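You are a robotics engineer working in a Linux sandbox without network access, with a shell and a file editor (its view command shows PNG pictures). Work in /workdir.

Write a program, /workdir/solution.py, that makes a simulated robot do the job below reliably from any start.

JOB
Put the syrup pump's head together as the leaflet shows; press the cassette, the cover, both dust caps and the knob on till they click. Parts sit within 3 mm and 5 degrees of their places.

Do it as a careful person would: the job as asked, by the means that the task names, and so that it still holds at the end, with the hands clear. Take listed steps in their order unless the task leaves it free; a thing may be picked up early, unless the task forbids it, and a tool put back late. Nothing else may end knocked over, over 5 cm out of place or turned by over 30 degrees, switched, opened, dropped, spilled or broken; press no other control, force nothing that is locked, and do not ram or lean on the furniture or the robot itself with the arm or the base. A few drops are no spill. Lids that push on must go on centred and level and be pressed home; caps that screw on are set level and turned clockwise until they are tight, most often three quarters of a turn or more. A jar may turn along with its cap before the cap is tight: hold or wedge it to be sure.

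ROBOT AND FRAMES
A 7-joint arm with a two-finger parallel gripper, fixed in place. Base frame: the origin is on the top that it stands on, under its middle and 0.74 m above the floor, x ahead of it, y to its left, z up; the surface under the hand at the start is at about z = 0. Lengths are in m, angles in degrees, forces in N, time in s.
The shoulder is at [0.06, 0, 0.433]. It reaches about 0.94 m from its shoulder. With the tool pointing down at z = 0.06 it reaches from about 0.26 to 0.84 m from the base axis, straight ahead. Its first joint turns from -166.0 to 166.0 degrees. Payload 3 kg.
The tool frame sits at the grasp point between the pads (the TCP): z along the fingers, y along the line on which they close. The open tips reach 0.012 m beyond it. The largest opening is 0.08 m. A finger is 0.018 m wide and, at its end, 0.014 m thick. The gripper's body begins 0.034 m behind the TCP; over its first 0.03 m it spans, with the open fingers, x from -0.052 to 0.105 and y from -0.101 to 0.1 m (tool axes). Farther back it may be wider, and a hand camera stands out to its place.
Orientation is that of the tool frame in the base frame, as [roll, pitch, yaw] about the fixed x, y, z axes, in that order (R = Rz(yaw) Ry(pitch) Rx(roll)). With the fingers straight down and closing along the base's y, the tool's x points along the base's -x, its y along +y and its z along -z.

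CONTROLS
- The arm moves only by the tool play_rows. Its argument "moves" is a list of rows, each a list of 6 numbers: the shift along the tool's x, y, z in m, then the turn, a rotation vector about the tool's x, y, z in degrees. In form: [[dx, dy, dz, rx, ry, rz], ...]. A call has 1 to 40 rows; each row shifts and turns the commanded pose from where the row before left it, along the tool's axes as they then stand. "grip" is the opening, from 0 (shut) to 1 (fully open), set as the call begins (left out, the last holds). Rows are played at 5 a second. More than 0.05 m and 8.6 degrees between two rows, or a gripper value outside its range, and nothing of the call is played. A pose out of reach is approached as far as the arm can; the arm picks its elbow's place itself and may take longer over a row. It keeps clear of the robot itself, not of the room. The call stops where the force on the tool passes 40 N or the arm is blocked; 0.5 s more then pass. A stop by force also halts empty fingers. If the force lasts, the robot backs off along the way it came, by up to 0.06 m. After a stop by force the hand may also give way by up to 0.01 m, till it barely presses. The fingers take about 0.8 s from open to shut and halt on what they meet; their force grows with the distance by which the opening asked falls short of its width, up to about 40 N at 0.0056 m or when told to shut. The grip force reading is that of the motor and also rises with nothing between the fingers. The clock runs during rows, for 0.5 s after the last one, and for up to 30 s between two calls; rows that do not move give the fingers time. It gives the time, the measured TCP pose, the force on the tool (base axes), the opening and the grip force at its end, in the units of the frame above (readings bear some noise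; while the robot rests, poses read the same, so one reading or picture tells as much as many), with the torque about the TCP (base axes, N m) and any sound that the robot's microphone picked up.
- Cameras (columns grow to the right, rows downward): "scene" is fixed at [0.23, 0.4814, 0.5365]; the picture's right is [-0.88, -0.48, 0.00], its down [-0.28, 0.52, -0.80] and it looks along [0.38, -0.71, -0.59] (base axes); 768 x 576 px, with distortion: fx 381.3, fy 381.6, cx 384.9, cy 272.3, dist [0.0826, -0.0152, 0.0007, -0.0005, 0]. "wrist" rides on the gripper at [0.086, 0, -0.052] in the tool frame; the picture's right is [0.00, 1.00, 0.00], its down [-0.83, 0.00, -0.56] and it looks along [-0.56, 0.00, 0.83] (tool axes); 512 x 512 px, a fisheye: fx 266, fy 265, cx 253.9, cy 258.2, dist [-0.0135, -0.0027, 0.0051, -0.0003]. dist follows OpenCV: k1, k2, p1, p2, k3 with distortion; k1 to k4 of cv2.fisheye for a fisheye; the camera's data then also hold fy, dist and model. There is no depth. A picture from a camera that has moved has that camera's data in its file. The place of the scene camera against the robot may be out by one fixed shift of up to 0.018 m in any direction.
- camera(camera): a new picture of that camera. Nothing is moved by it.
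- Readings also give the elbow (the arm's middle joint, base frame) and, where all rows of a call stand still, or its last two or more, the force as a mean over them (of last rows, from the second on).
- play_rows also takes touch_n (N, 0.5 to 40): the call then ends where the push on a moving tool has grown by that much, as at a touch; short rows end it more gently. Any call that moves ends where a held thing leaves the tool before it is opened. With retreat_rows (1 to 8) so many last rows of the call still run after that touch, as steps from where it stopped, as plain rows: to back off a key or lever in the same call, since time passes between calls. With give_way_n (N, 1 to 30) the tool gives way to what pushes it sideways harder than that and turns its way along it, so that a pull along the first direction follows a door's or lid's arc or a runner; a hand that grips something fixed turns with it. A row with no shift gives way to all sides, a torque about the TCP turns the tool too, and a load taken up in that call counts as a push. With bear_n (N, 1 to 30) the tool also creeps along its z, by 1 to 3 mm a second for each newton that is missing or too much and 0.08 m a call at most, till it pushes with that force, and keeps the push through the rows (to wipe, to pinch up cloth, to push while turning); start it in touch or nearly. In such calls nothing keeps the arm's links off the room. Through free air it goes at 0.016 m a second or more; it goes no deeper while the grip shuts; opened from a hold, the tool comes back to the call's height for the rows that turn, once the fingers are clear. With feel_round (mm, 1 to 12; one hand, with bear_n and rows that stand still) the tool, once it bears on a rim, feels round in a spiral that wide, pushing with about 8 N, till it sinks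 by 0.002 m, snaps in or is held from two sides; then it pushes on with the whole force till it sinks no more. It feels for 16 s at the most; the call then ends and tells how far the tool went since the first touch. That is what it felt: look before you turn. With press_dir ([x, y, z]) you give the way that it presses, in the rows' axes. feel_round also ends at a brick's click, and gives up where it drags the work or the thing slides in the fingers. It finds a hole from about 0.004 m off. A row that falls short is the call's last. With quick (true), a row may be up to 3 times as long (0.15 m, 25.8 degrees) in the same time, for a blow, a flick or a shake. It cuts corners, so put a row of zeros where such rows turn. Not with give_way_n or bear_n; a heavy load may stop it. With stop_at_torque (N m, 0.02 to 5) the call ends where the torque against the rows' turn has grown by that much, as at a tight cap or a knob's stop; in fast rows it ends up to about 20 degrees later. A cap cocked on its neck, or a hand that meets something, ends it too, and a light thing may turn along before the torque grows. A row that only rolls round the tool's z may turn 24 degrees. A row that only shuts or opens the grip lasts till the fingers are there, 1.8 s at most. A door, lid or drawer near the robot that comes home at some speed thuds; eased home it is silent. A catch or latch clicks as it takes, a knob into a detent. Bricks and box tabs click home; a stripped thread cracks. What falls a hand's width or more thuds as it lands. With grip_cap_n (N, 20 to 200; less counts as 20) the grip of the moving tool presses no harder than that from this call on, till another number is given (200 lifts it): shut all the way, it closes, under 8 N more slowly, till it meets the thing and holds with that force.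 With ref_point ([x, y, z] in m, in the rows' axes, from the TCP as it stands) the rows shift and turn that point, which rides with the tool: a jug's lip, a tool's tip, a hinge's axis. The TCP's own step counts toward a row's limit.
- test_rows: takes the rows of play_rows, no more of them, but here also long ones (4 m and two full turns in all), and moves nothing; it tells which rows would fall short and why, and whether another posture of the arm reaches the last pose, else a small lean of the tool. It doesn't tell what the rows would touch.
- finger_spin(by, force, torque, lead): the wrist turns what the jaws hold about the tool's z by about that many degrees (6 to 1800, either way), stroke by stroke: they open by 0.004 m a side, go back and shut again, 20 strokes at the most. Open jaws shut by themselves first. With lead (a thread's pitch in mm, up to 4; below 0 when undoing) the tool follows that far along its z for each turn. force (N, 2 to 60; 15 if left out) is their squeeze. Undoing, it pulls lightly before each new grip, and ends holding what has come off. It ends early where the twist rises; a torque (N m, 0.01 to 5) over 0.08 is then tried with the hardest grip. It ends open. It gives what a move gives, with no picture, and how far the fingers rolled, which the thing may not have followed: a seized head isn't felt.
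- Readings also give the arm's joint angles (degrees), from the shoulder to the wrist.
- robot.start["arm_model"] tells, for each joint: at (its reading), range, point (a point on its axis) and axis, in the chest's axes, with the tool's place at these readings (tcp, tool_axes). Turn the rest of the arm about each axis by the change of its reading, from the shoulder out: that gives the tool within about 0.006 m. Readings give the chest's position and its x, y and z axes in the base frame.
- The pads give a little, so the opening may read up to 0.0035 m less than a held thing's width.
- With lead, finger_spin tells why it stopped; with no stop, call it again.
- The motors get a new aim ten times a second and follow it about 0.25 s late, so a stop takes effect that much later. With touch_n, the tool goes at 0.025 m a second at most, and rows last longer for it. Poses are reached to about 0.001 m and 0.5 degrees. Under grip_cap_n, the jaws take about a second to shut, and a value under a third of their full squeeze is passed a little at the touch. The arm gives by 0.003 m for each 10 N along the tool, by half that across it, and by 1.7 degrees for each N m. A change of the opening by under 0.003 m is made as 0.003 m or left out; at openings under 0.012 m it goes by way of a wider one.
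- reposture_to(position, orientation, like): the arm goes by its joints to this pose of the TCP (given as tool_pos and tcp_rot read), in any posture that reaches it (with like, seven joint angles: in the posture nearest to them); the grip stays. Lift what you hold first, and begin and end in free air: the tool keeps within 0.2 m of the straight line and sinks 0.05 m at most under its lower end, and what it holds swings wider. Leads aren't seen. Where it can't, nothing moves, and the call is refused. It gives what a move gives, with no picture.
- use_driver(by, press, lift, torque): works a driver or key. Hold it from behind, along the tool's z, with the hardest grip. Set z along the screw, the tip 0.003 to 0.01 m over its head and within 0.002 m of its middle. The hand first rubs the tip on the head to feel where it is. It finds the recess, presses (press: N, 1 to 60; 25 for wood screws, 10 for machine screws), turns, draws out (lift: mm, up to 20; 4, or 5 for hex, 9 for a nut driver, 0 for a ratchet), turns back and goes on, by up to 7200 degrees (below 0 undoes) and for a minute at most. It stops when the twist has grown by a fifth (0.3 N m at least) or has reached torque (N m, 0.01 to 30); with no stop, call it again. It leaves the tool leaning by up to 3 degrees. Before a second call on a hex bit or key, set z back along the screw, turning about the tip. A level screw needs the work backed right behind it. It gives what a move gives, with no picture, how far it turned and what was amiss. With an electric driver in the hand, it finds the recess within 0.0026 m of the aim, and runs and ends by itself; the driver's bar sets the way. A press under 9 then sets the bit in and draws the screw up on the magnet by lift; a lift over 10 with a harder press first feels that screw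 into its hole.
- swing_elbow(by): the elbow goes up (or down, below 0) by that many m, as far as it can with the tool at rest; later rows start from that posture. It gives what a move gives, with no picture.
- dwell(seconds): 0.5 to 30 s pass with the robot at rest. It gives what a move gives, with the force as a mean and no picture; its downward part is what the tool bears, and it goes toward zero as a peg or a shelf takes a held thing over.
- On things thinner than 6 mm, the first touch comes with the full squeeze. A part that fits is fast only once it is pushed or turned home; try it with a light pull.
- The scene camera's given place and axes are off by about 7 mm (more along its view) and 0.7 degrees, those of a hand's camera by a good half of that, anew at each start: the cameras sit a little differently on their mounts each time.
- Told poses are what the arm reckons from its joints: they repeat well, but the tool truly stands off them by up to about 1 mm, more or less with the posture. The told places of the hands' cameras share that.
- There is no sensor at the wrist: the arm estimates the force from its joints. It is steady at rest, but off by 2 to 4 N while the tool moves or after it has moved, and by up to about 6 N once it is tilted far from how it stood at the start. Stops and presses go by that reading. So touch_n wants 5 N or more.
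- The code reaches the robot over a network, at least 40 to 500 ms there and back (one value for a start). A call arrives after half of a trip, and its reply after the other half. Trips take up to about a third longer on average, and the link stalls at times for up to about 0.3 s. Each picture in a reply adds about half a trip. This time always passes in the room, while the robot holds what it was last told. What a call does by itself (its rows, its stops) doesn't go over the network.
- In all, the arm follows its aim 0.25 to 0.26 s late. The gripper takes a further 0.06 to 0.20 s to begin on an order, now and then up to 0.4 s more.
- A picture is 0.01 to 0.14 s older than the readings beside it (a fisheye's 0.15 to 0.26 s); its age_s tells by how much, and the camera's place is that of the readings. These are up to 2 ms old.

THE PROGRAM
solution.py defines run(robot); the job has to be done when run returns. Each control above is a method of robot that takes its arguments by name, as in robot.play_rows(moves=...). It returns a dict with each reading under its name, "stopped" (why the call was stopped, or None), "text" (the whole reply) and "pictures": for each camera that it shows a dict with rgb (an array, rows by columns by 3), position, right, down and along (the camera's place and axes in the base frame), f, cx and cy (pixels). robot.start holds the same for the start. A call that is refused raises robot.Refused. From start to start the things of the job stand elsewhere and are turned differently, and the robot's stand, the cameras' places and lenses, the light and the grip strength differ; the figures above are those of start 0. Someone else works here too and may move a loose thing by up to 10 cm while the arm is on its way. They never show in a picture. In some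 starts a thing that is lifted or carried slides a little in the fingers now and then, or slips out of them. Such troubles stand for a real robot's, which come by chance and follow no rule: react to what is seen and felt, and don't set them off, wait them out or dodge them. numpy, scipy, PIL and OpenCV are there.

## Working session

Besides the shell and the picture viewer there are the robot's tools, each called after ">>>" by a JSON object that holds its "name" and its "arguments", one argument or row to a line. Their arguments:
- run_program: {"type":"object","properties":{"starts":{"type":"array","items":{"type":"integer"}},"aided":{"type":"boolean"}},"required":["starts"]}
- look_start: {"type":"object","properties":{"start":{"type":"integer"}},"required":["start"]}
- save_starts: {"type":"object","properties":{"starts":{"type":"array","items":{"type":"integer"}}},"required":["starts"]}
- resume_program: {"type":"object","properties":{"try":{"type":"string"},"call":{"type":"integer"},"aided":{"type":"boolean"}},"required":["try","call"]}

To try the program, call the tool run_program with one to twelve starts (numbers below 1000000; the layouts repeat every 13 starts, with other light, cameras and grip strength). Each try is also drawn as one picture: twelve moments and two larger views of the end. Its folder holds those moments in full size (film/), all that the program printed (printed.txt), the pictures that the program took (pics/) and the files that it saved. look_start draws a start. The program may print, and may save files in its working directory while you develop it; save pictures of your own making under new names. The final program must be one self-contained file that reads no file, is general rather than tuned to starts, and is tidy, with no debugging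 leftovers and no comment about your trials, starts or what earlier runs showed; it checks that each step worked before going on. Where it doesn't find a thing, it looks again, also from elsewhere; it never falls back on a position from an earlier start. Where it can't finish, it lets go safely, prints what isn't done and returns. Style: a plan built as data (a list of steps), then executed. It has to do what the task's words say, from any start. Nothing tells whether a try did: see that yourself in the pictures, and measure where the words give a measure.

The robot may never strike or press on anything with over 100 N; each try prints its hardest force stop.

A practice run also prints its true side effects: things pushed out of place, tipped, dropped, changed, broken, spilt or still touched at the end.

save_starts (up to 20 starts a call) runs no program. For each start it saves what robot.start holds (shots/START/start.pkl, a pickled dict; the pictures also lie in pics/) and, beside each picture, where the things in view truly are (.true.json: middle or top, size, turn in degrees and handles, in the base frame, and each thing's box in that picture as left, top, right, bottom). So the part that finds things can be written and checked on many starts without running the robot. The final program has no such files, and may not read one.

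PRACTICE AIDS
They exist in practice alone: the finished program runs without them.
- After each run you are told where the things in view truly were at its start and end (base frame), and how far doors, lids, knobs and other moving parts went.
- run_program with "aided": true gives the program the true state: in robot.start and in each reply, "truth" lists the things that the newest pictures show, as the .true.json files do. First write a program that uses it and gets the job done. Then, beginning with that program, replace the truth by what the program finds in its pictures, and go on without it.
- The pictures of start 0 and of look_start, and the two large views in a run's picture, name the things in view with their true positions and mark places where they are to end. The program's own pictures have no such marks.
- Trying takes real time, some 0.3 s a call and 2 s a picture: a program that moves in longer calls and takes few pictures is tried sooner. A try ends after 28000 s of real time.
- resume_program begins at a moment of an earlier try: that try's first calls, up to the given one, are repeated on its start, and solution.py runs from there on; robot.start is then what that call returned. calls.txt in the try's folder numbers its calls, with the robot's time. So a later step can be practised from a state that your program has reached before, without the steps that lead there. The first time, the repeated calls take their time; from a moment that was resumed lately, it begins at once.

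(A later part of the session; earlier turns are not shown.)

```bash
cd /workdir/dev; cat v_core.py v_fit.py
```

```text
"""Puts the syrup pump's head together in the leaflet's order.

The hand camera finds each part and its seat by laying outline models over its pictures. PLAN lists the
steps and Job carries them out. Lengths are in mm and angles in degrees; only the robot's calls use metres.
"""
import copy
import re
from dataclasses import dataclass
from functools import cached_property, lru_cache
from heapq import heappop, heappush
from itertools import islice, product

import cv2
import numpy as np
from scipy.spatial.transform import Rotation


class Setback(Exception):
    """Something went other than planned, and the step may be tried again."""


# ---------------------------------------------------------------- frames

UP = np.array([0.0, 0.0, 1.0])


def frame(pos=(0, 0, 0), turn=(0, 0, 0)):
    """A 4 x 4 pose from a place and a rotation vector."""
    pose = np.eye(4)
    pose[:3, :3] = cv2.Rodrigues(np.radians(np.array(turn, float)))[0]
    pose[:3, 3] = pos
    return pose


def flat(x=0.0, y=0.0, z=0.0, yaw=0.0):
    return frame((x, y, z), (0, 0, yaw))


def inv(pose):
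    return np.linalg.inv(pose)


def apply(pose, points):
    return np.asarray(points, float) @ pose[:3, :3].T + pose[:3, 3]


def shifted(pose, shift):
    return frame(shift) @ pose


def raised(pose, height):
    return shifted(pose, height * UP)


def turned(pose, turn):
    """The pose turned about its own origin, by a rotation vector in the base's axes."""
    return frame(pose[:3, 3], turn) @ frame(-pose[:3, 3]) @ pose


def turn_of(pose):
    return Rotation.from_matrix(pose[:3, :3]).as_rotvec(degrees=True)


def yaw_of(pose):
    return np.degrees(np.arctan2(pose[1, 0] - pose[0, 1], pose[0, 0] + pose[1, 1]))


def tilt_of(pose):
    return np.degrees(np.arccos(np.clip(pose[2, 2], -1, 1)))


def toward(angle):
    return np.array([np.cos(np.radians(angle)), np.sin(np.radians(angle)), 0.0])


def wrap(angle, period=360.0):
    return (angle + period / 2) % period - period / 2


def norm(vector):
    return float(np.linalg.norm(vector))


def apart(a, b):
    """The level distance between two poses."""
    return norm(a[:2, 3] - b[:2, 3])


def mix(a, b, share):
    return a + share * (b - a)


def square_of_shifts(half, step):
    line = np.arange(-round(half / step), round(half / step) + 1) * step
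    x, y = np.meshgrid(line, line)
    return np.c_[x.ravel(), y.ravel(), np.zeros(x.size)]


def disc_of_shifts(radius, step):
    shifts = square_of_shifts(radius, step)
    return shifts[np.linalg.norm(shifts, axis=1) <= radius + step / 2]


# ---------------------------------------------------------------- pictures

PLAIN, GREEN, RED, YELLOW, BLUE = range(5)


class View:
    """One picture with its lens; `told` is the camera's pose as the robot gives it."""

    def __init__(self, picture):
        self.rgb = np.asarray(picture["rgb"])
        self.image = cv2.GaussianBlur(self.rgb.astype(np.float32), (0, 0), 0.6)
        self.focal = np.array([picture["f"], picture.get("fy", picture["f"])])
        self.centre = np.array([picture["cx"], picture["cy"]])
        self.dist = np.array(picture.get("dist", np.zeros(5)), float)
        self.fisheye = picture.get("model") == "fisheye"
        u, _, vt = np.linalg.svd(np.column_stack([picture[k] for k in ("right", "down", "along")]))
        self.told = frame(1000 * np.array(picture["position"]))
        self.told[:3, :3] = u @ vt
        self.pose, self.tool, self.occluders, self.contrasts = self.told, None, [], {}

    @property
    def eye(self):
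        return self.pose[:3, 3]

    @cached_property
    def colours(self):
        r, g, b = np.moveaxis(np.log(self.image + 8), 2, 0)
        red, blue = r - g, b - g
        tests = [red > 0.45, (blue < -0.45) & (red > -0.08), (blue > 0.1) & (blue - red > 0.28), red + blue < -0.26]
        return np.select(tests, [RED, YELLOW, BLUE, GREEN], PLAIN)

    def contrast(self, blur):
        """The colour gradients' tensor (xx, xy, yy) per pixel, relative to the local brightness."""
        blur = max(0.8, round(2.5 * blur) / 2.5)
        if blur not in self.contrasts:
            soft = cv2.GaussianBlur(self.image, (0, 0), blur)
            level = 8 * (cv2.blur(soft.mean(2), (7, 7)) + 40)[..., None] * 1.3 / np.hypot(blur, 1)
            gx, gy = cv2.Sobel(soft, cv2.CV_32F, 1, 0) / level, cv2.Sobel(soft, cv2.CV_32F, 0, 1) / level
            self.contrasts[blur] = np.dstack([(gx * gx).sum(2), (gx * gy).sum(2), (gy * gy).sum(2)])
        return self.contrasts[blur]

    def lens(self, points):
        """Pixels of points that are given in the camera's own axes."""
        xy, z, k = points[..., :2], points[..., 2:], self.dist
        r = np.maximum(np.linalg.norm(xy, axis=-1, keepdims=True), 1e-9)
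        if self.fisheye:
            t = np.arctan2(r, z)
            s = t * t
            bent = t * (1 + s * (k[0] + s * (k[1] + s * (k[2] + s * k[3]))))
        else:
            t = np.minimum(r / np.maximum(z, 1e-6), 2.0)
            s = t * t
            bent = t * (1 + s * (k[0] + s * (k[1] + s * k[4])))
        return self.centre + self.focal * xy * bent / r

    def project(self, points):
        return self.lens(apply(inv(self.pose), points))

    def inside(self, pixels):
        height, width = self.rgb.shape[:2]
        u, v = pixels[..., 0], pixels[..., 1]
        ok = (u > 4) & (u < width - 5) & (v > 4) & (v < height - 5)
        if self.fisheye:
            ok &= np.linalg.norm((pixels - self.centre) / self.focal, axis=-1) < 1.03
        return ok

    def sees(self, points, others=()):
        """Which points are in the picture, and behind neither the hand nor one of the (shape, pose) given."""
        seen = self.inside(self.project(points))
        for shape, pose in (*self.occluders, *others):
            back = inv(pose)
            seen &= ~shape.hides(apply(back, points), apply(back, self.eye), 0.8)
        return seen

    def sample(self, pixels, image):
        pixels = pixels.astype(np.float32)
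        return cv2.remap(image, pixels[..., 0], pixels[..., 1], cv2.INTER_LINEAR, borderMode=cv2.BORDER_REPLICATE)

    def colour_at(self, points):
        """The colour class that the picture shows at each point; -1 outside it."""
        pixels = self.project(points)
        inside = self.inside(pixels)
        u, v = np.moveaxis(np.rint(pixels * inside[..., None]).astype(int), -1, 0)
        return np.where(inside, self.colours[v, u], -1)


# ---------------------------------------------------------------- outline models

class Shape:
    """The edges and colours that a thing shows in a picture, and the solids that it is made of."""

    def __init__(self, spacing=1.0):
        self.spacing = spacing
        self.points, self.tangents, self.strokes = np.zeros((0, 3)), np.zeros((0, 3)), np.zeros(0)
        self.spots, self.tints = np.zeros((0, 3)), np.zeros(0, int)
        self.flanks, self.cylinders, self.boxes = [], [], []

    def edge(self, points, tangents, stroke=0.0):
        """A step in colour, or the middle of a dark stroke that wide."""
        self.points = np.vstack([self.points, points])
        self.tangents = np.vstack([self.tangents, np.broadcast_to(tangents, points.shape)])
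        self.strokes = np.r_[self.strokes, np.full(len(points), stroke)]
        return self

    def ring(self, x, y, z, radius, start=0, end=360, count=None):
        count = count or max(8, int(np.radians(end - start) * radius / self.spacing))
        a = np.radians(start + (end - start) * (np.arange(count) + 0.5) / count)
        c, s = np.cos(a), np.sin(a)
        return self.edge(np.c_[x + radius * c, y + radius * s, np.full(count, z)], np.c_[-s, c, 0 * c])

    def oval(self, x, y, half_x, half_y, stroke):
        a = np.linspace(0, 2 * np.pi, int(2.5 * (half_x + half_y) / self.spacing), endpoint=False)
        c, s = np.cos(a), np.sin(a)
        return self.edge(np.c_[x + half_x * c, y + half_y * s, 0 * c], np.c_[-s * half_x / half_y, c, 0 * c], stroke)

    def line(self, a, b, stroke=0.0):
        a, b = np.array(a, float), np.array(b, float)
        count = max(3, int(norm(b - a) / self.spacing))
        along = 0.08 + 0.84 * (np.arange(count)[:, None] + 0.5) / count
        return self.edge(a + along * (b - a), (b - a) / norm(b - a), stroke)

    def rectangle(self, x0, x1, y0, y1, z):
        corners = [(x0, y0, z), (x1, y0, z), (x1, y1, z), (x0, y1, z)]
        for i in range(4):
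            self.line(corners[i - 1], corners[i])
        return self

    def flank(self, x, y, radius, z0, z1):
        """The two side outlines of an upright cylinder."""
        self.flanks.append((x, y, radius, z0, z1))
        return self

    def tint(self, colour, x, y, z, radius, count=4):
        """Spots on a circle that have this colour."""
        spots = [np.array([x, y, z]) + radius * toward(360 * k / count) for k in range(count)]
        self.spots, self.tints = np.vstack([self.spots, spots]), np.r_[self.tints, [colour] * count]
        return self

    def cylinder(self, x, y, radius, z0, z1):
        self.cylinders.append((x, y, radius, z0, z1))
        return self

    def box(self, x0, x1, y0, y1, z0, z1):
        self.boxes.append((np.array([x0, y0, z0], float), np.array([x1, y1, z1], float)))
        return self

    def carrying(self, riders):
        """This shape together with round things, each given as (shape, place), that sit on it."""
        whole = copy.deepcopy(self)
        for shape, (dx, dy, dz) in riders:
            whole.edge(shape.points + (dx, dy, dz), shape.tangents)
            whole.flanks += [(x + dx, y + dy, r, z0 + dz, z1 + dz) for x, y, r, z0, z1 in shape.flanks]
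            whole.cylinders += [(x + dx, y + dy, r, z0 + dz, z1 + dz) for x, y, r, z0, z1 in shape.cylinders]
        return whole

    @cached_property
    def hull(self):
        """Points on the solids' end faces, close enough for no finger to pass between them."""
        points = []
        for x, y, radius, *ends in self.cylinders:
            for r in np.arange(radius, 0, -9):
                angles = np.linspace(0, 360, 6 + int(r), endpoint=False)
                points += [np.array([x, y, z]) + r * toward(a) for a in angles for z in ends]
        for near, far in self.boxes:
            xs, ys = (np.linspace(a, b, 2 + int((b - a) / 10)) for a, b in zip(near[:2], far[:2]))
            points += [(x, y, z) for x in xs for y in ys for z in (near[2], far[2])]
        return np.array(points)

    def hides(self, points, eye, margin=0.0):
        """Which of the points lie behind a solid, seen from the eye (all in the shape's frame)."""
        ray = eye - points
        ray = np.where(np.abs(ray) < 1e-9, 1e-9, ray)
        hidden = np.zeros(len(points), bool)
        for x, y, radius, z0, z1 in self.cylinders:
            t0, t1 = (z0 - margin - points[:, 2]) / ray[:, 2], (z1 + margin - points[:, 2]) / ray[:, 2]
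            low, high = np.maximum(np.minimum(t0, t1), 0), np.minimum(np.maximum(t0, t1), 1)
            off = points[:, :2] - (x, y)
            t = np.clip(-(off * ray[:, :2]).sum(1) / (ray[:, :2] ** 2).sum(1), low, high)
            hidden |= (low < high) & (np.linalg.norm(off + t[:, None] * ray[:, :2], axis=1) < radius + margin)
        for near, far in self.boxes:
            t0, t1 = (near - margin - points) / ray, (far + margin - points) / ray
            hidden |= np.maximum(np.minimum(t0, t1).max(1), 0) < np.minimum(np.maximum(t0, t1).min(1), 1)
        return hidden

    def lowest(self, pose):
        return apply(pose, self.hull)[:, 2].min()

    def strikes(self, pose, points, margin):
        """Whether the shape, let down from above to this pose, would come that near to one of the points."""
        back = inv(pose)
        return bool(self.hides(apply(back, points), apply(back, pose[:3, 3] - 1e6 * UP), margin).any())

    def outline(self, eye):
        """Points, tangents and stroke widths of the edges that face the eye."""
        points, tangents, strokes = [self.points], [self.tangents], [self.strokes]
        for x, y, radius, z0, z1 in self.flanks:
            heights = np.linspace(z0, z1, max(3, round((z1 - z0) / self.spacing)))[:, None] * UP
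            away = eye[:2] - (x, y)
            spread = np.arccos(min(1.0, radius / max(norm(away), 1e-6)))
            for angle in np.degrees(np.arctan2(away[1], away[0]) + np.array([-spread, spread])):
                points.append(heights + (x, y, 0) + radius * toward(angle))
                tangents.append(np.tile(UP, (len(heights), 1)))
                strokes.append(np.zeros(len(heights)))
        points = np.vstack(points)
        seen = ~self.hides(points, eye, -0.25)
        return points[seen], np.vstack(tangents)[seen], np.concatenate(strokes)[seen]


# ---------------------------------------------------------------- laying models over pictures

def visible_edges(view, shape, pose, others=()):
    """The shape's edges in this view: points in its own frame, their pixels, pixel normals and stroke widths."""
    points, tangents, strokes = shape.outline(apply(inv(pose), view.eye))
    world = apply(pose, points)
    pixels, scale = view.project(world), view.focal[0] / np.linalg.norm(world - view.eye, axis=1)
    along = view.project(apply(pose, points + 0.2 * tangents)) - pixels
    length = np.linalg.norm(along, axis=1)
    seen = view.sees(world, others) & (length > 0.03 * scale)
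    normals = along[:, ::-1] * (1, -1) / np.maximum(length, 1e-9)[:, None]
    return points[seen], pixels[seen], normals[seen], (strokes * scale)[seen]


def match(view, shape, pose, others, reach):
    """Pairs the shape's visible edge points with the picture's nearest edges.

    Gives the points, the pixels found, the normals, how clear each edge is, and which lie in a white glare.
    """
    points, pixels, normals, strokes = visible_edges(view, shape, pose, others)
    if not len(points):
        return points, pixels, normals, np.zeros(0), np.zeros(0, bool)
    steps, stride = np.arange(-reach - 2, reach + 2.01, 0.5), normals * np.maximum(strokes / 2.2, 1)[:, None]
    across = pixels[:, None] + steps[None, :, None] * stride[:, None]
    side = (normals[:, ::-1] * (1, -1))[:, None]
    profile = sum(view.sample(across + k * side, view.image) for k in (-1, 0, 1)) / 3
    level = profile.mean((1, 2))[:, None] + 40
    slope = np.linalg.norm(profile[:, 4:-2] - profile[:, 2:-4], axis=2) / level
    dip = (profile[:, 6:] + profile[:, :-6] - 2 * profile[:, 3:-3]).mean(2) / level
    strength, steps = np.where(strokes[:, None] > 0, dip, slope), steps[4:-4]
    before, peak, after = strength[:, :-2], strength[:, 1:-1], strength[:, 2:]
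    merit = np.where((peak >= before) & (peak > after), peak, 0) * np.exp(-(steps / reach) ** 2)
    best = np.arange(len(points)), merit.argmax(1)
    before, peak, after = before[best], peak[best], after[best]
    offsets = steps[best[1]] + 0.25 * (before - after) / np.minimum(before - 2 * peak + after, -1e-9)
    clear = np.clip((peak - 0.015) / 0.06, 0, 1) * (merit[best] > 0)
    glare = (profile.mean((1, 2)) > 243) & (clear < 0.5)
    return points, pixels + np.where(clear > 0, offsets, 0)[:, None] * stride, normals, clear, glare


def misfit(view, camera, pose, pairs):
    points, found, normals = pairs[:3]
    return ((view.lens(apply(inv(camera) @ pose, points)) - found) * normals).sum(1)


def solve(residuals, clear, start, spread, scale):
    """Robust Gauss-Newton on pixel residuals; `spread` is each unknown's prior doubt, 0 to keep it fixed."""
    x, free = start.copy(), np.flatnonzero(spread)
    for _ in range(3):
        r = residuals(x)
        slopes = np.column_stack([(residuals(x + 0.01 * np.eye(len(x))[i]) - r) / 0.01 for i in free])
        weight = clear / (1 + (r / scale) ** 2) ** 2
        prior = 1 / spread[free] ** 2
        x[free] -= np.linalg.solve(slopes.T @ (weight[:, None] * slopes) + np.diag(prior),
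                                   slopes.T @ (weight * r) + prior * x[free])
    return x


def agreement(view, shape, pose, others=()):
    """The share of the shape's visible edges that the picture shows just there; those in a glare hardly count."""
    pairs = match(view, shape, pose, others, 2)
    if len(pairs[0]) < 12:
        return 0.0
    shown = np.minimum(2 * pairs[3], 1) * (np.abs(misfit(view, view.pose, pose, pairs)) < 0.9)
    return float(np.average(shown, weights=np.where(pairs[4], 0.35, 1)))


def fit(views, shape, guess, spread, others=(), pivot=None):
    """Refines a pose on the pictures' edges. `spread` is the doubt in shift and turn, about itself or a pivot."""
    x, spread = np.zeros(6), np.array(spread, float)
    pivot = frame(guess[:3, 3]) if pivot is None else pivot

    def pose_at(x):
        return pivot @ frame(x[:3], x[3:]) @ inv(pivot) @ guess

    def residuals(x):
        return np.concatenate([misfit(v, v.pose, pose_at(x), p) for v, p in zip(views, pairs)])

    for reach in (4, 3, 2, 2):
        pairs = [match(view, shape, pose_at(x), others, reach) for view in views]
        clear = np.concatenate([p[3] for p in pairs])
        if len(clear) < 12:
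            return guess
        x = solve(residuals, clear, x, spread, 0.45 * reach)
    return pose_at(x)


def search(view, shape, guess, shifts, grain, yaws=(0,), others=(), tinted=False):
    """Tries the guess at every shift and yaw; gives the score and the pose that lie best on the picture's edges."""
    best = (0.0, guess)
    blur = 0.6 * grain * view.focal[0] / norm(guess[:3, 3] - view.eye)
    for yaw in yaws:
        pose, tried = turned(guess, yaw * UP), shifts
        if tinted:
            colours = view.colour_at(apply(pose, shape.spots)[None] + shifts[:, None])
            right, glare = colours == shape.tints, colours == PLAIN
            tried = shifts[((right | glare).mean(1) > 0.7) & (right.mean(1) >= 0.25)]
            if not len(tried):
                continue
        points, _, normals, _ = visible_edges(view, shape, pose, others)
        if len(points) < 20:
            continue
        pick = np.linspace(0, len(points) - 1, min(len(points), 70)).astype(int)
        nx, ny = normals[pick].T
        pixels = view.project(apply(pose, points[pick])[None] + tried[:, None])
        xx, xy, yy = np.moveaxis(view.sample(pixels, view.contrast(blur)), 2, 0)
        across = np.sqrt(np.maximum(xx * nx * nx + 2 * xy * nx * ny + yy * ny * ny, 0))
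        along = np.sqrt(np.maximum(xx * ny * ny - 2 * xy * nx * ny + yy * nx * nx, 0))
        score = (np.maximum(across - along, 0) / (across + 0.025)).mean(1)
        if score.max() > best[0]:
            best = (float(score.max()), shifted(pose, tried[score.argmax()]))
    return best


def home_in(view, shape, guess, radius, yaw, rise, others=()):
    """The pose within that radius, yaw and rise of the guess that suits the picture best."""
    for grain in ((radius / 7, radius / 35) if radius > 4 else (radius / 5,)):
        guess = search(view, shape, guess, disc_of_shifts(radius, grain), grain,
                       np.unique(np.linspace(-yaw, yaw, 7)), others)[1]
        radius, yaw = grain, yaw / 4
    return fit([view], shape, guess, (3, 3, rise, 0, 0, 3 if yaw else 0), others)
```

```bash
cd /workdir/dev; cat v_parts.py v_arm.py
```

```text
# ---------------------------------------------------------------- the pump's parts

MAT_HALF, MAT_TOP = np.array([330.0, 150.0]), 10.0
DRIVE_HALF, DRIVE_MIDDLE, DRIVE_TOP = np.array([100.0, 70.0]), np.array([23.0, -11.5, 0.0]), 72.3
SPINDLE = (92.0, -48.0)
PIN = 14.14
CORNERS = ((1, 1), (-1, 1), (-1, -1), (1, -1))
PORT_X, PORT_Y = 31.0, -51.0


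def drive_shape():
    """Its frame lies on the top at the shaft, x toward the display and y toward the back."""
    shape = Shape().rectangle(72.1, 112.2, 18.15, 40.05, 0).ring(0, 0, 0.2, 11.1)
    shape.oval(87.8, 29.3, 3.45, 5.7, 2.3).oval(103.65, 29.3, 3.45, 5.7, 2.3).oval(23.4, -69.9, 3.1, 3.2, 1.4)
    for angle in range(-45, 226, 30):
        shape.line((*SPINDLE, 0) + 15.7 * toward(angle), (*SPINDLE, 0) + 18.3 * toward(angle), 0.8)
    for x in (-36.2, -32.2, -25.8, 29.2, 34.2, 39):
        shape.line((x, -73, 0), (x, -67.5, 0), 1.5)
    shape.line((37, -67, 0), (42, -67, 0), 1.4).line((-30.3, -68.5, 0), (-27.1, -71.5, 0), 1.5)
    shape.cylinder(-55, 0, 3, 0, 44).cylinder(55, 0, 4, 0, 44).cylinder(*SPINDLE, 3, 0, 12)
    return shape.box(-3.5, 3.5, -3.5, 3.5, 0, 30).box(-77, 123, -81.5, 58.5, MAT_TOP - DRIVE_TOP, -0.5)


def rotor_shape():
    shape = Shape().ring(0, 0, 4.3, 28, count=100).ring(0, 0, 0, 28, count=60)
    shape.rectangle(-3.7, 3.7, -3.7, 3.7, 34).flank(0, 0, 7.4, 14, 30)
    for sx, sy in CORNERS:
        shape.flank(sx * PIN, sy * PIN, 2.4, 16, 26).ring(sx * PIN, sy * PIN, 27, 2.45, count=20)
        shape.cylinder(sx * PIN, sy * PIN, 2.4, 4, 27).cylinder(sx * PIN, sy * PIN, 1.7, 27, 29)
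    return shape.cylinder(0, 0, 7.4, 4, 33.8).cylinder(0, 0, 28, 0, 4.3).tint(BLUE, 0, 0, 4.3, 22, 8)


def roller_shape():
    shape = Shape(0.7).ring(0, 0, 18, 7.95).ring(0, 0, 18, 2.65).ring(0, 0, 1, 8).flank(0, 0, 7.9, 1, 17)
    return shape.cylinder(0, 0, 7.95, 1, 18).cylinder(0, 0, 7, 0, 1).tint(PLAIN, 0, 0, 18, 5.3)


def star_shape():
    """The arm at +x +y is the pointed one."""
    shape = Shape(0.8).ring(0, 0, 4, 8.3).ring(PIN, PIN, 4, 7.5, 50, 135)
    shape.line((19.4, 8.8, 4), (23.2, 13.6, 4)).line((23.2, 14.2, 4), (19.2, 19.8, 4))
    for k, (sx, sy) in enumerate(CORNERS):
        if k:
            shape.ring(sx * PIN, sy * PIN, 4, 7.5, 90 * k - 45, 90 * k + 135)
        shape.line((sx * 3.7, sy * 14.3, 4), (sx * 8.8, sy * 19.4, 4))
        shape.line((sx * 14.3, sy * 3.7, 4), (sx * 19.4, sy * 8.8, 4))
        shape.ring(sx * PIN, sy * PIN, 4, 2.85).cylinder(sx * PIN, sy * PIN, 7.5, 0, 4)
    return shape.cylinder(0, 0, 14.5, 0, 4).tint(PLAIN, 0, 0, 4, 11.5, 8)


def cassette_shape():
    """Its frame lies under the middle between the ears; the red port is at -x."""
    shape = Shape(1.5).ring(0, 0, 38, 43.9, 0, 180).ring(0, 0, 38, 34, 0, 180)
    shape.line((-22, -60, 38), (22, -60, 38)).line((-30, -41, 38), (30, -41, 38))
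    for side, bore, colour in ((-1, 3.05, RED), (1, 4.05, YELLOW)):
        shape.line((side * 43.9, -10, 38), (side * 43.9, -55, 38)).line((side * 34, 0, 38), (side * 34, -40, 38))
        shape.ring(side * 55, 0, 38, 8.7, -10 - 90 * side, 190 - 90 * side).ring(side * 55, 0, 38, bore, count=20)
        shape.ring(side * PORT_X, PORT_Y, 38.4, 8.95, count=48).tint(colour, side * PORT_X, PORT_Y, 38.4, 6.3, 6)
        shape.cylinder(side * PORT_X, PORT_Y, 3.5, 38, 50).cylinder(side * 55, 0, 8.7, 0, 38)
        shape.box(side * 39 - 4.9, side * 39 + 4.9, -60, 0, 0, 38)
    for angle in range(6, 180, 12):
        shape.cylinder(*39 * toward(angle)[:2], 4.9, 0, 38)
    return shape.box(-43.9, 43.9, -60, -41, 0, 38).tint(PLAIN, 0, -50.5, 38, 6, 2)


def cover_shape():
    """Only its blue grip shows well."""
    shape = Shape(0.8).ring(0, 0, 26, 10.1).ring(0, 0, 14, 10.7).flank(0, 0, 10.7, 15, 25)
    shape.cylinder(0, 0, 10.1, 25, 26).cylinder(0, 0, 10.7, 14, 25).cylinder(0, 0, 42, 0, 9.6)
    return shape.tint(BLUE, 0, 0, 26, 6.5).tint(BLUE, 0, 0, 17, 6.5)


def cap_shape(colour):
    shape = Shape(0.7).ring(0, 0, 16, 7.2).ring(0, 0, 0, 7.2).flank(0, 0, 7.2, 1, 15)
    return shape.cylinder(0, 0, 7.2, 0, 16).tint(colour, 0, 0, 16, 3.5).tint(colour, 0, 0, 5, 2)


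def knob_shape():
    """Its sides mirror the room, so only its top face counts."""
    shape = Shape(0.7).ring(0, 0, 18.3, 10.55).tint(PLAIN, 0, 0, 18.3, 6)
    return shape.cylinder(0, 0, 10.55, 0, 18.3).cylinder(0, 0, 12, 0, 3)


def leaflet_room():
    """The room behind the mat, in the mat's frame, where the leaflet leans back on its stand."""
    shape = Shape()
    for k in range(6):
        shape.box(-60, 560, 186 + 17 * k, 195 + 17 * k, 0, 45 * k + 35)
    return shape


@dataclass(frozen=True, eq=False)
class Hold:
    """A way to take a part: the TCP's place on it, its width there, and the headings of the hand's camera."""
    point: tuple
    width: float
    headings: tuple = tuple(range(0, 360, 15))
    cost: float = 0.0


@dataclass(frozen=True, eq=False)
class Kind:
    """A sort of part. After a turn by `period` it looks much the same; a round one has 0."""
    name: str
    shape: Shape
    radius: float
    holds: tuple = ()
    period: float = 0.0
    keyed: bool = False
    stands_at: tuple = (0,)
    landmark: tuple = (0, 0, 0)

    @property
    def grain(self):
        return max(1.1, self.radius / 22)

    @property
    def yaw_step(self):
        return np.degrees(2 * self.grain / self.radius) if self.period else 0.0


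SQUARE = (0, 90, 180, 270)
DRIVE = Kind("drive", drive_shape(), 120, period=360, landmark=(55, -15, 0))
ROTOR = Kind("rotor", rotor_shape(), 28, (Hold((0, 0, 28), 14.8, SQUARE),), period=90)
ROLLER = Kind("roller", roller_shape(), 8, (Hold((0, 0, 16), 15.7),))
STAR = Kind("star plate", star_shape(), 27, (Hold((0, 0, 11.5), 36, SQUARE),), period=90, keyed=True, stands_at=(9, 0))
CASSETTE = Kind("cassette", cassette_shape(), 60, (Hold((0, -50.5, 35), 19, (0, 180)),
                                                   Hold((-39, -24, 38), 10, (90, 270), cost=3),
                                                   Hold((39, -24, 38), 10, (90, 270), cost=3)),
                period=360, keyed=True, landmark=(0, -25, 38))
COVER = Kind("cover", cover_shape(), 11, (Hold((0, 0, 26), 21.4),))
RED_CAP = Kind("red cap", cap_shape(RED), 7, (Hold((0, 0, 16), 14),))
YELLOW_CAP = Kind("yellow cap", cap_shape(YELLOW), 7, (Hold((0, 0, 16), 14),))
KNOB = Kind("knob", knob_shape(), 12, (Hold((0, 0, 17), 22.5),))


# ---------------------------------------------------------------- the plan

@dataclass(frozen=True, eq=False)
class Step:
    """One part goes onto `base`, at `seat` in that one's frame, sliding on by `depth`.

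    `facing` is the heading, in the same frame, from which the hand's camera sees the seat best.
    `press` is where the fingertips then push till the part clicks.
    """
    title: str
    kind: Kind
    base: Kind
    seat: tuple
    depth: float
    facing: float
    press: Hold = None


PLAN = [
    Step("rotor onto the shaft", ROTOR, DRIVE, (0, 0, 1.5), 28, 180),
    Step("first roller onto its pin", ROLLER, ROTOR, (PIN, PIN, 5), 24, 45),
    Step("second roller onto its pin", ROLLER, ROTOR, (-PIN, PIN, 5), 24, 135),
    Step("third roller onto its pin", ROLLER, ROTOR, (-PIN, -PIN, 5), 24, 225),
    Step("fourth roller onto its pin", ROLLER, ROTOR, (PIN, -PIN, 5), 24, 315),
    Step("star plate over the pins", STAR, ROTOR, (0, 0, 23), 11, 180),
    Step("cassette onto the posts", CASSETTE, DRIVE, (0, 0, 0), 44, 180, Hold((0, 0, 38), 66, (90, 270))),
    Step("cover onto the cassette", COVER, CASSETTE, (0, 0, 31.7), 6.5, 270, Hold((0, 0, 26), 0)),
    Step("red cap onto the red port", RED_CAP, CASSETTE, (-PORT_X, PORT_Y, 38.4), 12, 225, Hold((0, 0, 17.2), 0)),
    Step("yellow cap onto the yellow port", YELLOW_CAP, CASSETTE, (PORT_X, PORT_Y, 38.4), 12, 315, Hold((0, 0, 17.2), 0)),
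    Step("knob onto the spindle", KNOB, DRIVE, (*SPINDLE, 0.3), 12, 0, Hold((0, 0, 18.3), 0)),
]


# ---------------------------------------------------------------- the arm

DOWN = frame(turn=(0, 180, 0))
STILL = [0.0] * 6
TIP = 12.1                      # how far the fingertips reach beyond the TCP
FOLDED, STRETCHED = 214, 700    # the wrist's least and greatest distance from the shoulder
COLUMN = 88                     # the room that the robot itself takes round its first axis
LEAST_BEND = 45                 # the least angle between the tool and the line from the shoulder to the wrist


def pointing_down(pos, heading):
    """The tool upright at a place, with its camera toward the compass angle `heading`."""
    return flat(*pos, heading - 180) @ DOWN


@lru_cache(maxsize=64)
def hand_shape(opening):
    """Fingers, body and camera in the tool's frame."""
    shape = Shape()
    for side in (-1, 1):
        shape.box(-9.2, 9.2, *sorted([side * opening / 2, side * (opening / 2 + 14)]), -7, TIP - 1)
        shape.box(-10.5, 10.5, *sorted([side * (opening / 2 + 2), side * (opening / 2 + 26)]), -40, -7)
    return shape.box(-35, 35, -105, 105, -200, -35).box(-54, -35, -23, 23, -200, -43)


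CAMERA_BODY = Shape().box(35, 70, -10, 10, -200, -62).box(68, 98, -17, 17, -100, -36).box(98, 109, -17, 17, -100, -47)


class Arm:
    """Moves and pictures in the base frame. It keeps the commanded pose, `aim`, which the rows start from."""

    def __init__(self, robot):
        self.robot = robot
        model = robot.start["arm_model"]
        self.shoulder = 1000 * (np.array(robot.start["chest position"]) + model["point"][0])
        self.roll_range = model["range"][6]
        self.mount_error, self.told_offset, self.clicked = np.eye(4), np.zeros(3), False
        self.note(robot.start)

    def note(self, reply, aim=None):
        self.pose = frame(1000 * np.array(reply["tool_pos"]))
        self.pose[:3, :3] = Rotation.from_euler("xyz", reply["tcp_rot"], degrees=True).as_matrix()
        self.opening, self.force = 1000 * reply["opening"], np.array(reply["force"], float)
        self.joints = np.array(reply["joint angles"], float)  #D
        self.twist = np.abs(reply["joint angles"])[[2, 4]].max()
        self.stopped = reply["stopped"] or ("the arm can't get there" if "out of reach" in reply["text"] else None)
        self.aim = self.pose if aim is None or self.stopped else aim
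        self.listen(reply)

    def listen(self, reply):
        self.clicked |= bool(re.search("heard.*(snap|click)", reply["text"]))
        return reply

    def play(self, rows, **options):
        """Plays rows, in as many calls as it takes; says whether they ran to their end."""
        for first in range(0, len(rows), 40):
            batch, aim = rows[first:first + 40], self.aim
            for row in batch:
                aim = aim @ frame(1000 * np.array(row[:3]), row[3:])
            self.note(self.robot.play_rows(moves=batch, **options), aim)
            if self.stopped:
                return False
        return True

    def rows_through(self, poses, pace, spin_pace):
        rows, at = [], self.aim
        for pose in poses:
            shift, spin = pose[:3, 3] - at[:3, 3], turn_of(inv(at) @ pose)
            count = int(np.ceil(max(norm(shift) / pace, norm(spin) / spin_pace, 0.01)))
            for _ in range(count):
                move = frame(at[:3, :3].T @ shift / count, spin / count)
                rows.append([float(v) for v in (*move[:3, 3] / 1000, *spin / count)])
                at = at @ move
        return rows

    def go(self, *poses, pace=25.0, rest=2, **options):
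        """Goes straight from pose to pose, by `pace` mm a row at the most; a pose given twice is a pause."""
        return self.play(self.rows_through(poses, pace, 8) + [STILL] * rest, **options)

    def reaches(self, *poses):
        """Whether the robot finds that it can go through these poses."""
        return "would fall short" not in self.robot.test_rows(moves=self.rows_through(poses, 400, 60))

    def allowing(self, goal):
        """Where to aim for a goal nearby, given how far the arm now stands off its aim."""
        return shifted(goal, self.aim[:3, 3] - self.pose[:3, 3])

    def settle(self, goal):
        """Comes down to the goal again and again, aiming off by the last error, till the joints stop close to it."""
        aim = self.allowing(goal)
        for _ in range(5):
            self.go(raised(aim, 6), aim, pace=6)
            error, twist = self.pose[:3, 3] - goal[:3, 3], turn_of(self.pose @ inv(goal))
            if self.stopped or norm(error) > 4:
                raise Setback(self.stopped or "something is in the way above the seat")
            if norm(error[:2]) < 0.3 and norm(twist) < 0.4:
                return
            aim = turned(shifted(aim, -0.7 * error), -0.6 * twist)

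    def bear_down(self, unloaded, most, done):
        """Pushes straight down, harder and harder, till `done()` or that many newtons; then takes the load off."""
        for _ in range(25):
            load = self.force - unloaded
            if done() or load[2] > most:
                break
            sideways = np.clip(load[:2] / 10, -0.6, 0.6)
            if not self.go(shifted(self.aim, (*sideways, -1.5))):
                break
        self.go(shifted(self.aim, self.pose[:3, 3] - self.aim[:3, 3]))
        return done()

    def untwist(self):
        """Brings the elbow and the wrist back into the arm's own plane."""
        pose = self.pose
        if self.twist > 15:
            like = [self.outward(pose), 0, 0, 145, 0, 35, np.mean(self.roll_range) - self.bearing(pose)[0]]
            angles = Rotation.from_matrix(pose[:3, :3]).as_euler("xyz", degrees=True)
            self.note(self.robot.reposture_to(position=(pose[:3, 3] / 1000).tolist(), orientation=angles.tolist(),
                                              like=[float(angle) for angle in like]))

    def grip(self, width):
        if abs(width - self.opening) > 1:
            self.play([STILL] * 5, grip=float(np.clip(width / 80, 0, 1)))

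    def view(self, camera="wrist"):
        view = View(self.listen(self.robot.camera(camera=camera))["pictures"][camera])
        if camera == "wrist":
            view.tool, view.occluders = self.pose, [(hand_shape(self.opening), self.pose)]
            view.pose = shifted(view.told, -self.told_offset) @ self.mount_error
        return view

    def outward(self, pose):
        """The compass angle from the shoulder to the pose."""
        return np.degrees(np.arctan2(*(pose[:2, 3] - self.shoulder[:2])[::-1]))

    def strain(self, pose):
        """How far the pose is too near for the elbow and the wrist (below 0), or too far for the arm's length."""
        back, out = -pose[:3, 2], toward(self.outward(pose))
        out = out - back * (out @ back)
        wrist = pose[:3, 3] + 207 * back - 88 * out / norm(out) - self.shoulder
        bend = np.degrees(np.arccos(-back @ wrist / norm(wrist)))
        return min(0, norm(wrist) - FOLDED, bend - LEAST_BEND) + max(0, norm(wrist) - STRETCHED)

    def fouls_itself(self, pose):
        """Whether the hand would come too near the robot's own column."""
        points = np.vstack([hand_shape(0).hull, CAMERA_BODY.hull])
        points = apply(pose, points[points[:, 2] > -60]) - self.shoulder
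        return np.linalg.norm(points[:, :2], axis=1).min() < COLUMN

    def eased(self, pose):
        """The pose, leaning as far as the arm needs to get there."""
        axis = toward(self.outward(pose) - 90 * np.sign(self.strain(pose)))
        for _ in range(45):
            if not self.strain(pose):
                break
            pose = turned(pose, axis)
        return pose

    def bearing(self, pose):
        """Splits the tool's attitude into the last joint's turn from its middle, a heading to match, and a lean."""
        axis = np.cross(UP, -pose[:3, 2])
        lean = axis / max(norm(axis), 1e-9) * tilt_of(pose @ DOWN)
        middle = self.outward(pose) + 180 - np.mean(self.roll_range)
        roll = wrap(yaw_of(turned(pose, -lean) @ DOWN) + 180 - middle)
        return roll, middle + roll, lean @ pose[:3, :3]

    def can_face(self, pose):
        return abs(self.bearing(pose)[0]) < np.ptp(self.roll_range) / 2 - 9
```

```bash
cd /workdir/dev; cat v_bench.py v_hand.py
```

```text
# ---------------------------------------------------------------- what lies where

TILE = 30.0
SURE = 1.5      # a sighting of this quality needs no second look


@dataclass(eq=False)
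class Part:
    kind: Kind
    pose: np.ndarray
    quality: float = 1.0

    def overlaps(self, other):
        return apart(self.pose, other.pose) < 0.8 * (min(self.kind.radius, 35) + min(other.kind.radius, 35))


def biggest_patch(mask, points):
    """The points of the mask's largest connected patch, and the middle, sizes and yaw of a rectangle round them."""
    count, labels, stats, _ = cv2.connectedComponentsWithStats(mask.astype(np.uint8))
    if count < 2:
        return None
    patch = points[labels == 1 + stats[1:, cv2.CC_STAT_AREA].argmax()]
    middle, sizes, yaw = cv2.minAreaRect(patch[:, :2].astype(np.float32))
    return np.array(middle), np.array(sorted(sizes, reverse=True)), yaw + 90 * (sizes[0] < sizes[1])


def ground_grid(centre, half, step):
    points = square_of_shifts(half, step) + (*centre, MAT_TOP)
    return points.reshape(round(len(points) ** 0.5), -1, 3)


def find_mat(view, least):
    """The green mat's pose, if the view shows at least that share of its length and width."""
    points = ground_grid((300, 0), 900, 4)
    green = (view.colour_at(points) == GREEN).astype(np.uint8)
    patch = biggest_patch(cv2.morphologyEx(green, cv2.MORPH_OPEN, np.ones((3, 3))), points)
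    if patch and np.all(patch[1] > 2 * least * MAT_HALF) and np.all(patch[1] < 2.5 * MAT_HALF):
        return flat(*patch[0], MAT_TOP, patch[2])
    return None


def find_case(view, mat):
    """The middle and the long axis of the drive's top: it is the largest thing on the mat."""
    points = ground_grid(mat[:2, 3], 400, 4)
    on_mat = np.all(np.abs(apply(inv(mat), points)[..., :2]) < MAT_HALF - 8, axis=2)
    solid = on_mat & view.sees(points.reshape(-1, 3)).reshape(on_mat.shape) & (view.colour_at(points) != GREEN)
    solid = cv2.morphologyEx(solid.astype(np.uint8), cv2.MORPH_CLOSE, np.ones((3, 3)))
    patch = biggest_patch(cv2.morphologyEx(solid, cv2.MORPH_OPEN, np.ones((13, 13))), points)
    if patch is None:
        return None
    middle = mix(view.eye[:2], patch[0], (view.eye[2] - DRIVE_TOP) / (view.eye[2] - MAT_TOP))
    outline = Shape().rectangle(*np.outer(DRIVE_HALF, (-1, 1)).ravel(), -1)
    hits = [search(view, outline, flat(*middle, DRIVE_TOP, patch[2] + quarter), disc_of_shifts(60, 2.5), 2.5,
                   range(-8, 9, 2)) for quarter in (0, 90)]
    print('  case', [(round(s, 2), pz(p)) for s, p in hits])  #D
    score, case = max(hits, key=lambda hit: hit[0])
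    return case if score > 0.2 else None


def read_drive(view, guesses, others=()):
    """The drive's pose by its print, near one of the guesses, and how well the picture agrees with it."""
    poses = [fit([view], DRIVE.shape, home_in(view, DRIVE.shape, raised(guess, rise), 20, 3, 2, others),
                 (5, 5, 5, 0.7, 0.7, 3), others) for guess in guesses for rise in (0, -4, 4, -8, 8)]
    return max(((pose, agreement(view, DRIVE.shape, pose, others)) for pose in poses), key=lambda hit: hit[1])


class Bench:
    """The mat, the drive, the parts that are on it (by step, in their base's frame) and the loose ones."""

    def __init__(self):
        self.mat = self.drive = None
        self.built, self.loose = {}, []
        self.leaflet = leaflet_room()

    def pose_of(self, kind):
        if kind is DRIVE:
            return self.drive
        return next(self.pose_of(step.base) @ seat for step, seat in self.built.items() if step.kind is kind)

    def set_pose(self, kind, pose):
        if kind is DRIVE:
            self.drive = pose
        for step in self.built:
            if step.kind is kind:
                self.built[step] = inv(self.pose_of(step.base)) @ pose

    def seat(self, step):
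        return self.pose_of(step.base) @ frame(step.seat)

    def assembly(self):
        return [(DRIVE.shape, self.drive)] + [(step.kind.shape, self.pose_of(step.base) @ seat)
                                              for step, seat in self.built.items()]

    def model_of(self, kind):
        """A built part's shape together with the round parts on it, and the rest of the assembly."""
        riders = [step for step in self.built if step.base is kind and not step.kind.period]
        merged = [kind.shape] + [step.kind.shape for step in riders]
        return (kind.shape.carrying([(step.kind.shape, step.seat) for step in riders]),
                [thing for thing in self.assembly() if thing[0] not in merged])

    def obstacles(self, but=None):
        """Points on all that the hand has to keep clear of."""
        things = [(part.kind.shape, part.pose) for part in self.loose if part is not but]
        if self.drive is None:
            return np.zeros((0, 3))
        things += [(self.leaflet, self.mat), *self.assembly()]
        points = np.vstack([apply(pose, shape.hull) for shape, pose in things])
        return points[points[:, 2] > MAT_TOP + 2]

    def support(self, point):
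        """The height of the surface under a point."""
        if np.all(np.abs(apply(inv(self.drive), point) - DRIVE_MIDDLE)[:2] < DRIVE_HALF):
            return DRIVE_TOP
        return MAT_TOP if np.all(np.abs(apply(inv(self.mat), point))[:2] < MAT_HALF) else 0.0

    def spot(self, view, kind, tiles):
        """What looks like a loose part of this kind on these tiles."""
        others = self.assembly()
        yaws = np.arange(0, kind.period, kind.yaw_step) if kind.period else (0,)
        shifts, hits, found = square_of_shifts(TILE / 2, kind.grain), [], []
        for tile, height in product(tiles, kind.stands_at):
            guess = flat(*tile[:2], self.support(tile) + height, yaw_of(self.drive))
            hits.append(search(view, kind.shape, guess, shifts, kind.grain, yaws, tinted=True))
        for score, guess in sorted(hits, key=lambda hit: -hit[0])[:14]:
            if score < 0.3 or any(apart(guess, part.pose) < kind.radius for part in found):
                continue
            pose = home_in(view, kind.shape, guess, 1.5 * kind.grain, kind.yaw_step / 2, 0.3, others)
            pose = self.right_way_round(view, kind, pose, others)
            whole = len(kind.shape.outline(apply(inv(pose), view.eye))[0])
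            shown = len(visible_edges(view, kind.shape, pose, others)[0]) / whole
            quality = agreement(view, kind.shape, pose, others) * min(1.0, shown / 0.7)
            if quality > 0.65:
                found.append(Part(kind, pose, quality + score))
                found[-1].dbg = (score, quality, shown)  #D
        return found

    def right_way_round(self, view, kind, pose, others):
        """Of the turns at which a part looks much the same, the one that the picture favours, or else the drive's."""
        if not kind.period:
            return pose
        options = [pose @ flat(yaw=yaw) for yaw in np.arange(0, 360, kind.period)]
        return max(options, key=lambda option: kind.keyed * agreement(view, kind.shape, option, others)
                   + 0.012 * (abs(wrap(yaw_of(option) - yaw_of(self.drive))) < 45))

    def update(self, view, kinds, around, radius, astray=False):
        """Puts what the view shows on the mat round a point in place of what was known there.

        With `astray` it also looks on the drive and beside the mat.
        """
        tiles = disc_of_shifts(radius, TILE) + (*around[:2], 0)
        tiles[:, 2] = [self.support(tile) + 10 for tile in tiles]
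        beyond = (np.abs(apply(inv(self.mat), tiles)[:, :2]) - MAT_HALF).max(1)
        wanted = beyond < 130 if astray else (beyond < 0) & (tiles[:, 2] < DRIVE_TOP)
        tiles = tiles[wanted & view.sees(tiles, self.assembly()[:1])]
        found = []
        for part in sorted((part for kind in set(kinds) for part in self.spot(view, kind, tiles)),
                           key=lambda part: -part.quality):
            top = apply(part.pose, [part.kind.shape.hull[:, 2].max() * UP])
            if not any(map(part.overlaps, found)) and view.sees(top, [(p.kind.shape, p.pose) for p in found])[0]:
                found.append(part)
        for part in self.loose:
            rim = apply(part.pose, disc_of_shifts(part.kind.radius, part.kind.radius) + 15 * UP)
            searched = any(norm(tile[:2] - part.pose[:2, 3]) < 0.75 * TILE for tile in tiles)
            if not (searched and view.sees(rim, self.assembly()).all() or any(map(part.overlaps, found))):
                found.append(part)
        self.loose = []
        for part in sorted(found, key=lambda part: -part.quality):
            if part.quality > SURE or len(self.known(part.kind)) < kinds.count(part.kind):
                self.loose.append(part)

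    def known(self, kind):
        return [part for part in self.loose if part.kind is kind]


# ---------------------------------------------------------------- moving and looking among the things

ROOMY = 300     # this far out from the shoulder, the hand can turn any way


class Hand:
    """The arm among the things on the bench, with the part that it holds and that part's pose in the tool."""

    def __init__(self, robot):
        self.arm, self.bench = Arm(robot), Bench()
        self.part = self.held = self.taken = None

    def load(self, pose):
        return [(self.part.kind.shape, pose @ self.held)] if self.part else []

    def level(self):
        """The tool's lean at which the held part is level."""
        return frame(turn=(0, np.degrees(np.arctan2(self.held[0, 2], -self.held[2, 2])) if self.part else 0, 0))

    def above(self, pose, points):
        """The lowest pose over this one at which the hand and its load are well clear of the points and the mat."""
        points = points[np.linalg.norm(points[:, :2] - pose[:2, 3], axis=1) < 240]
        body = hand_shape(self.arm.opening)
        while True:
            at = self.arm.eased(pose)
            solids = [(body, at), (CAMERA_BODY, at), *self.load(at)]
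            if not any(shape.strikes(place, points, 10) or shape.lowest(place) < MAT_TOP + 10 for shape, place in solids):
                return pose
            pose = raised(pose, 5)

    def route(self, *stops):
        """Poses from the first stop through the others, over all that lies between and no higher than need be."""
        arm, points, path = self.arm, self.bench.obstacles(), [stops[0]]
        for start, end in zip(stops, stops[1:]):
            (_, from_heading, from_lean), (_, to_heading, to_lean) = arm.bearing(start), arm.bearing(end)
            count = int(np.ceil(max(apart(start, end) / 22, abs(to_heading - from_heading) / 7.5,
                                    norm(to_lean - from_lean) / 7.5, 1)))
            path += [pointing_down(mix(start[:3, 3], end[:3, 3], t), mix(from_heading, to_heading, t))
                     @ frame(turn=mix(from_lean, to_lean, t)) for t in np.arange(1, count + 1) / count]
        heights = np.array([self.above(pose, points)[2, 3] for pose in path])
        rows_between = np.abs(np.arange(len(path))[:, None] - np.arange(len(path)))
        heights = (heights - 20 * np.maximum(rows_between - 1, 0)).max(1)
        return [arm.eased(raised(pose, height - pose[2, 3])) for pose, height in zip(path, heights)]

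    def way_to(self, goal, *onward):
        """A route on which the arm can get to the goal and onward, direct or well out from its base; else None."""
        arm = self.arm
        ends = [arm.aim, goal]
        outer = [shifted(end, max(0, ROOMY - apart(end, frame(arm.shoulder))) * toward(arm.outward(end))) for end in ends]
        for stops in (ends, [arm.aim, *outer, goal])[:1 + any(map(apart, ends, outer))]:
            path = self.route(*stops)
            if arm.reaches(*path[::1 + len(path) // 25], path[-1], goal, *onward):
                return [path[0], *path, path[-1], goal]
        print('  no way to', pz(goal @ DOWN))  #D
        return None

    def follow(self, way):
        if way is None:
            raise Setback("the arm can't get there")
        if not self.arm.go(*way, pace=30) or norm(self.arm.pose[:3, 3] - way[-1][:3, 3]) > 15:
            raise Setback(self.arm.stopped or "the arm didn't get there")
        self.arm.aim = self.arm.pose

    def travel(self, *goals):
        """Goes to the first of the goals that the arm can get to."""
        self.follow(next(filter(None, map(self.way_to, goals)), None))

    def regroup(self, heading):
        """Takes up the arm's plainest posture, high above the drive."""
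        self.travel(pointing_down(apply(self.bench.drive, (0, -50, 170)), heading))
        self.arm.untwist()

    def view(self):
        view = self.arm.view()
        view.occluders += self.load(view.tool)
        return view

    def look_over(self, point, height, heading):
        """A picture from above the point, with the camera toward that heading if the arm can do so with ease."""
        arm, points, options = self.arm, self.bench.obstacles(), []
        for swing, ahead, lift in product(SQUARE, (70, 20, -30), (0, 50)):
            wish = pointing_down(point + (height + lift) * UP - ahead * toward(heading + swing), heading + swing)
            pose = arm.eased(self.above(wish @ self.level(), points))
            if arm.can_face(pose):
                cost = tilt_of(pose @ inv(wish @ self.level())) + 15 * (swing > 0) + (pose[2, 3] - point[2] - height) / 10 - ahead / 3
                options.append((cost, pose))
        self.travel(*(pose for _, pose in sorted(options, key=lambda option: option[0])))
        return self.view()

    def overviews(self):
        """Yields pictures from high above: where the mat seems to be, and then all round."""
        arm = self.arm
        rough = self.bench.mat if self.bench.mat is not None else find_mat(arm.view("scene"), 0.6)
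        guesses = [flat(*480 * toward(angle), angle) for angle in (0, -40, 40, -80, 80)]
        for guess, side in product(([rough] if rough is not None else []) + guesses, (-90, 90)):
            pose = arm.eased(pointing_down((*guess[:2, 3], 330), yaw_of(guess) + side))
            arm.go(arm.eased(raised(arm.aim, max(0, 330 - arm.aim[2, 3]))), rest=0)
            way = arm.can_face(pose) and self.way_to(pose)
            if way:
                self.follow(way)
                yield self.view()

    def find_drive(self):
        """Finds the mat and the drive's case from afar, and from close by which way round it stands."""
        bench = self.bench
        for view in self.overviews():
            mat = find_mat(view, 0.85)
            case = None if mat is None else find_case(view, mat)
            if case is None:
                continue
            close = self.look_over(case[:3, 3], 110, self.arm.bearing(self.arm.aim)[1])
            drive, quality = read_drive(close, [case @ flat(yaw=yaw) @ frame(-DRIVE_MIDDLE) for yaw in (0, 180)])
            print('  drive', pz(drive), quality)  #D
            if quality > 0.45:
                bench.drive = flat(*drive[:2, 3], DRIVE_TOP, yaw_of(drive))
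                bench.mat = mat @ flat(yaw=180 * (abs(wrap(yaw_of(mat) - yaw_of(drive))) > 90))
                return
        raise Setback("the drive is nowhere to be seen")

    def calibrate(self):
        """Works out how the camera really sits on the hand, from the drive's print as it shows from all sides."""
        arm, drive, views, pairs = self.arm, self.bench.drive, [], []
        poses = [drive @ flat(45, -15, 0, swing) @ pointing_down(place, 0)
                 for swing in SQUARE for place in ((-75, -55, 90), (-30, 55, 110))]
        for pose in sorted(filter(arm.can_face, poses), key=lambda pose: arm.bearing(pose)[0]):
            self.travel(arm.eased(pose))
            view = self.view()
            seen, quality = read_drive(view, [drive])
            print('  cal', pz(seen), quality)  #D
            if quality > 0.5:
                views.append(view)
                pairs.append(match(view, DRIVE.shape, seen, (), 2))
        if len(views) < 3:
            raise Setback("the drive's print doesn't show clearly")
        terms = np.vstack([np.hstack([view.tool[:3, :3], np.eye(3)[:, :2]]) for view in views])
        reach = np.concatenate([view.told[:3, 3] - view.tool[:3, 3] for view in views])
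        arm.told_offset = np.r_[np.linalg.lstsq(terms, reach, rcond=None)[0][3:], 0]

        def residuals(x):
            mount, place = frame(x[:3], x[3:6]), drive @ flat(x[6], x[7], 0, x[8])
            return np.concatenate([misfit(view, shifted(view.told, -arm.told_offset) @ mount, place, paired)
                                   for view, paired in zip(views, pairs)])

        x, clear = np.zeros(9), np.concatenate([paired[3] for paired in pairs])
        for scale in (30, 5, 1.5, 0.8):
            x = solve(residuals, clear, x, np.array([8, 8, 8, 1, 1, 1, 30, 30, 10.0]), scale)
        print('  cal', x, arm.told_offset, np.median(np.abs(residuals(x))))  #D
        if np.median(np.abs(residuals(x))) > 0.6:
            raise Setback("the pictures of the drive don't agree")
        arm.mount_error, self.bench.drive = frame(x[:3], x[3:6]), drive @ flat(x[6], x[7], 0, x[8])
```

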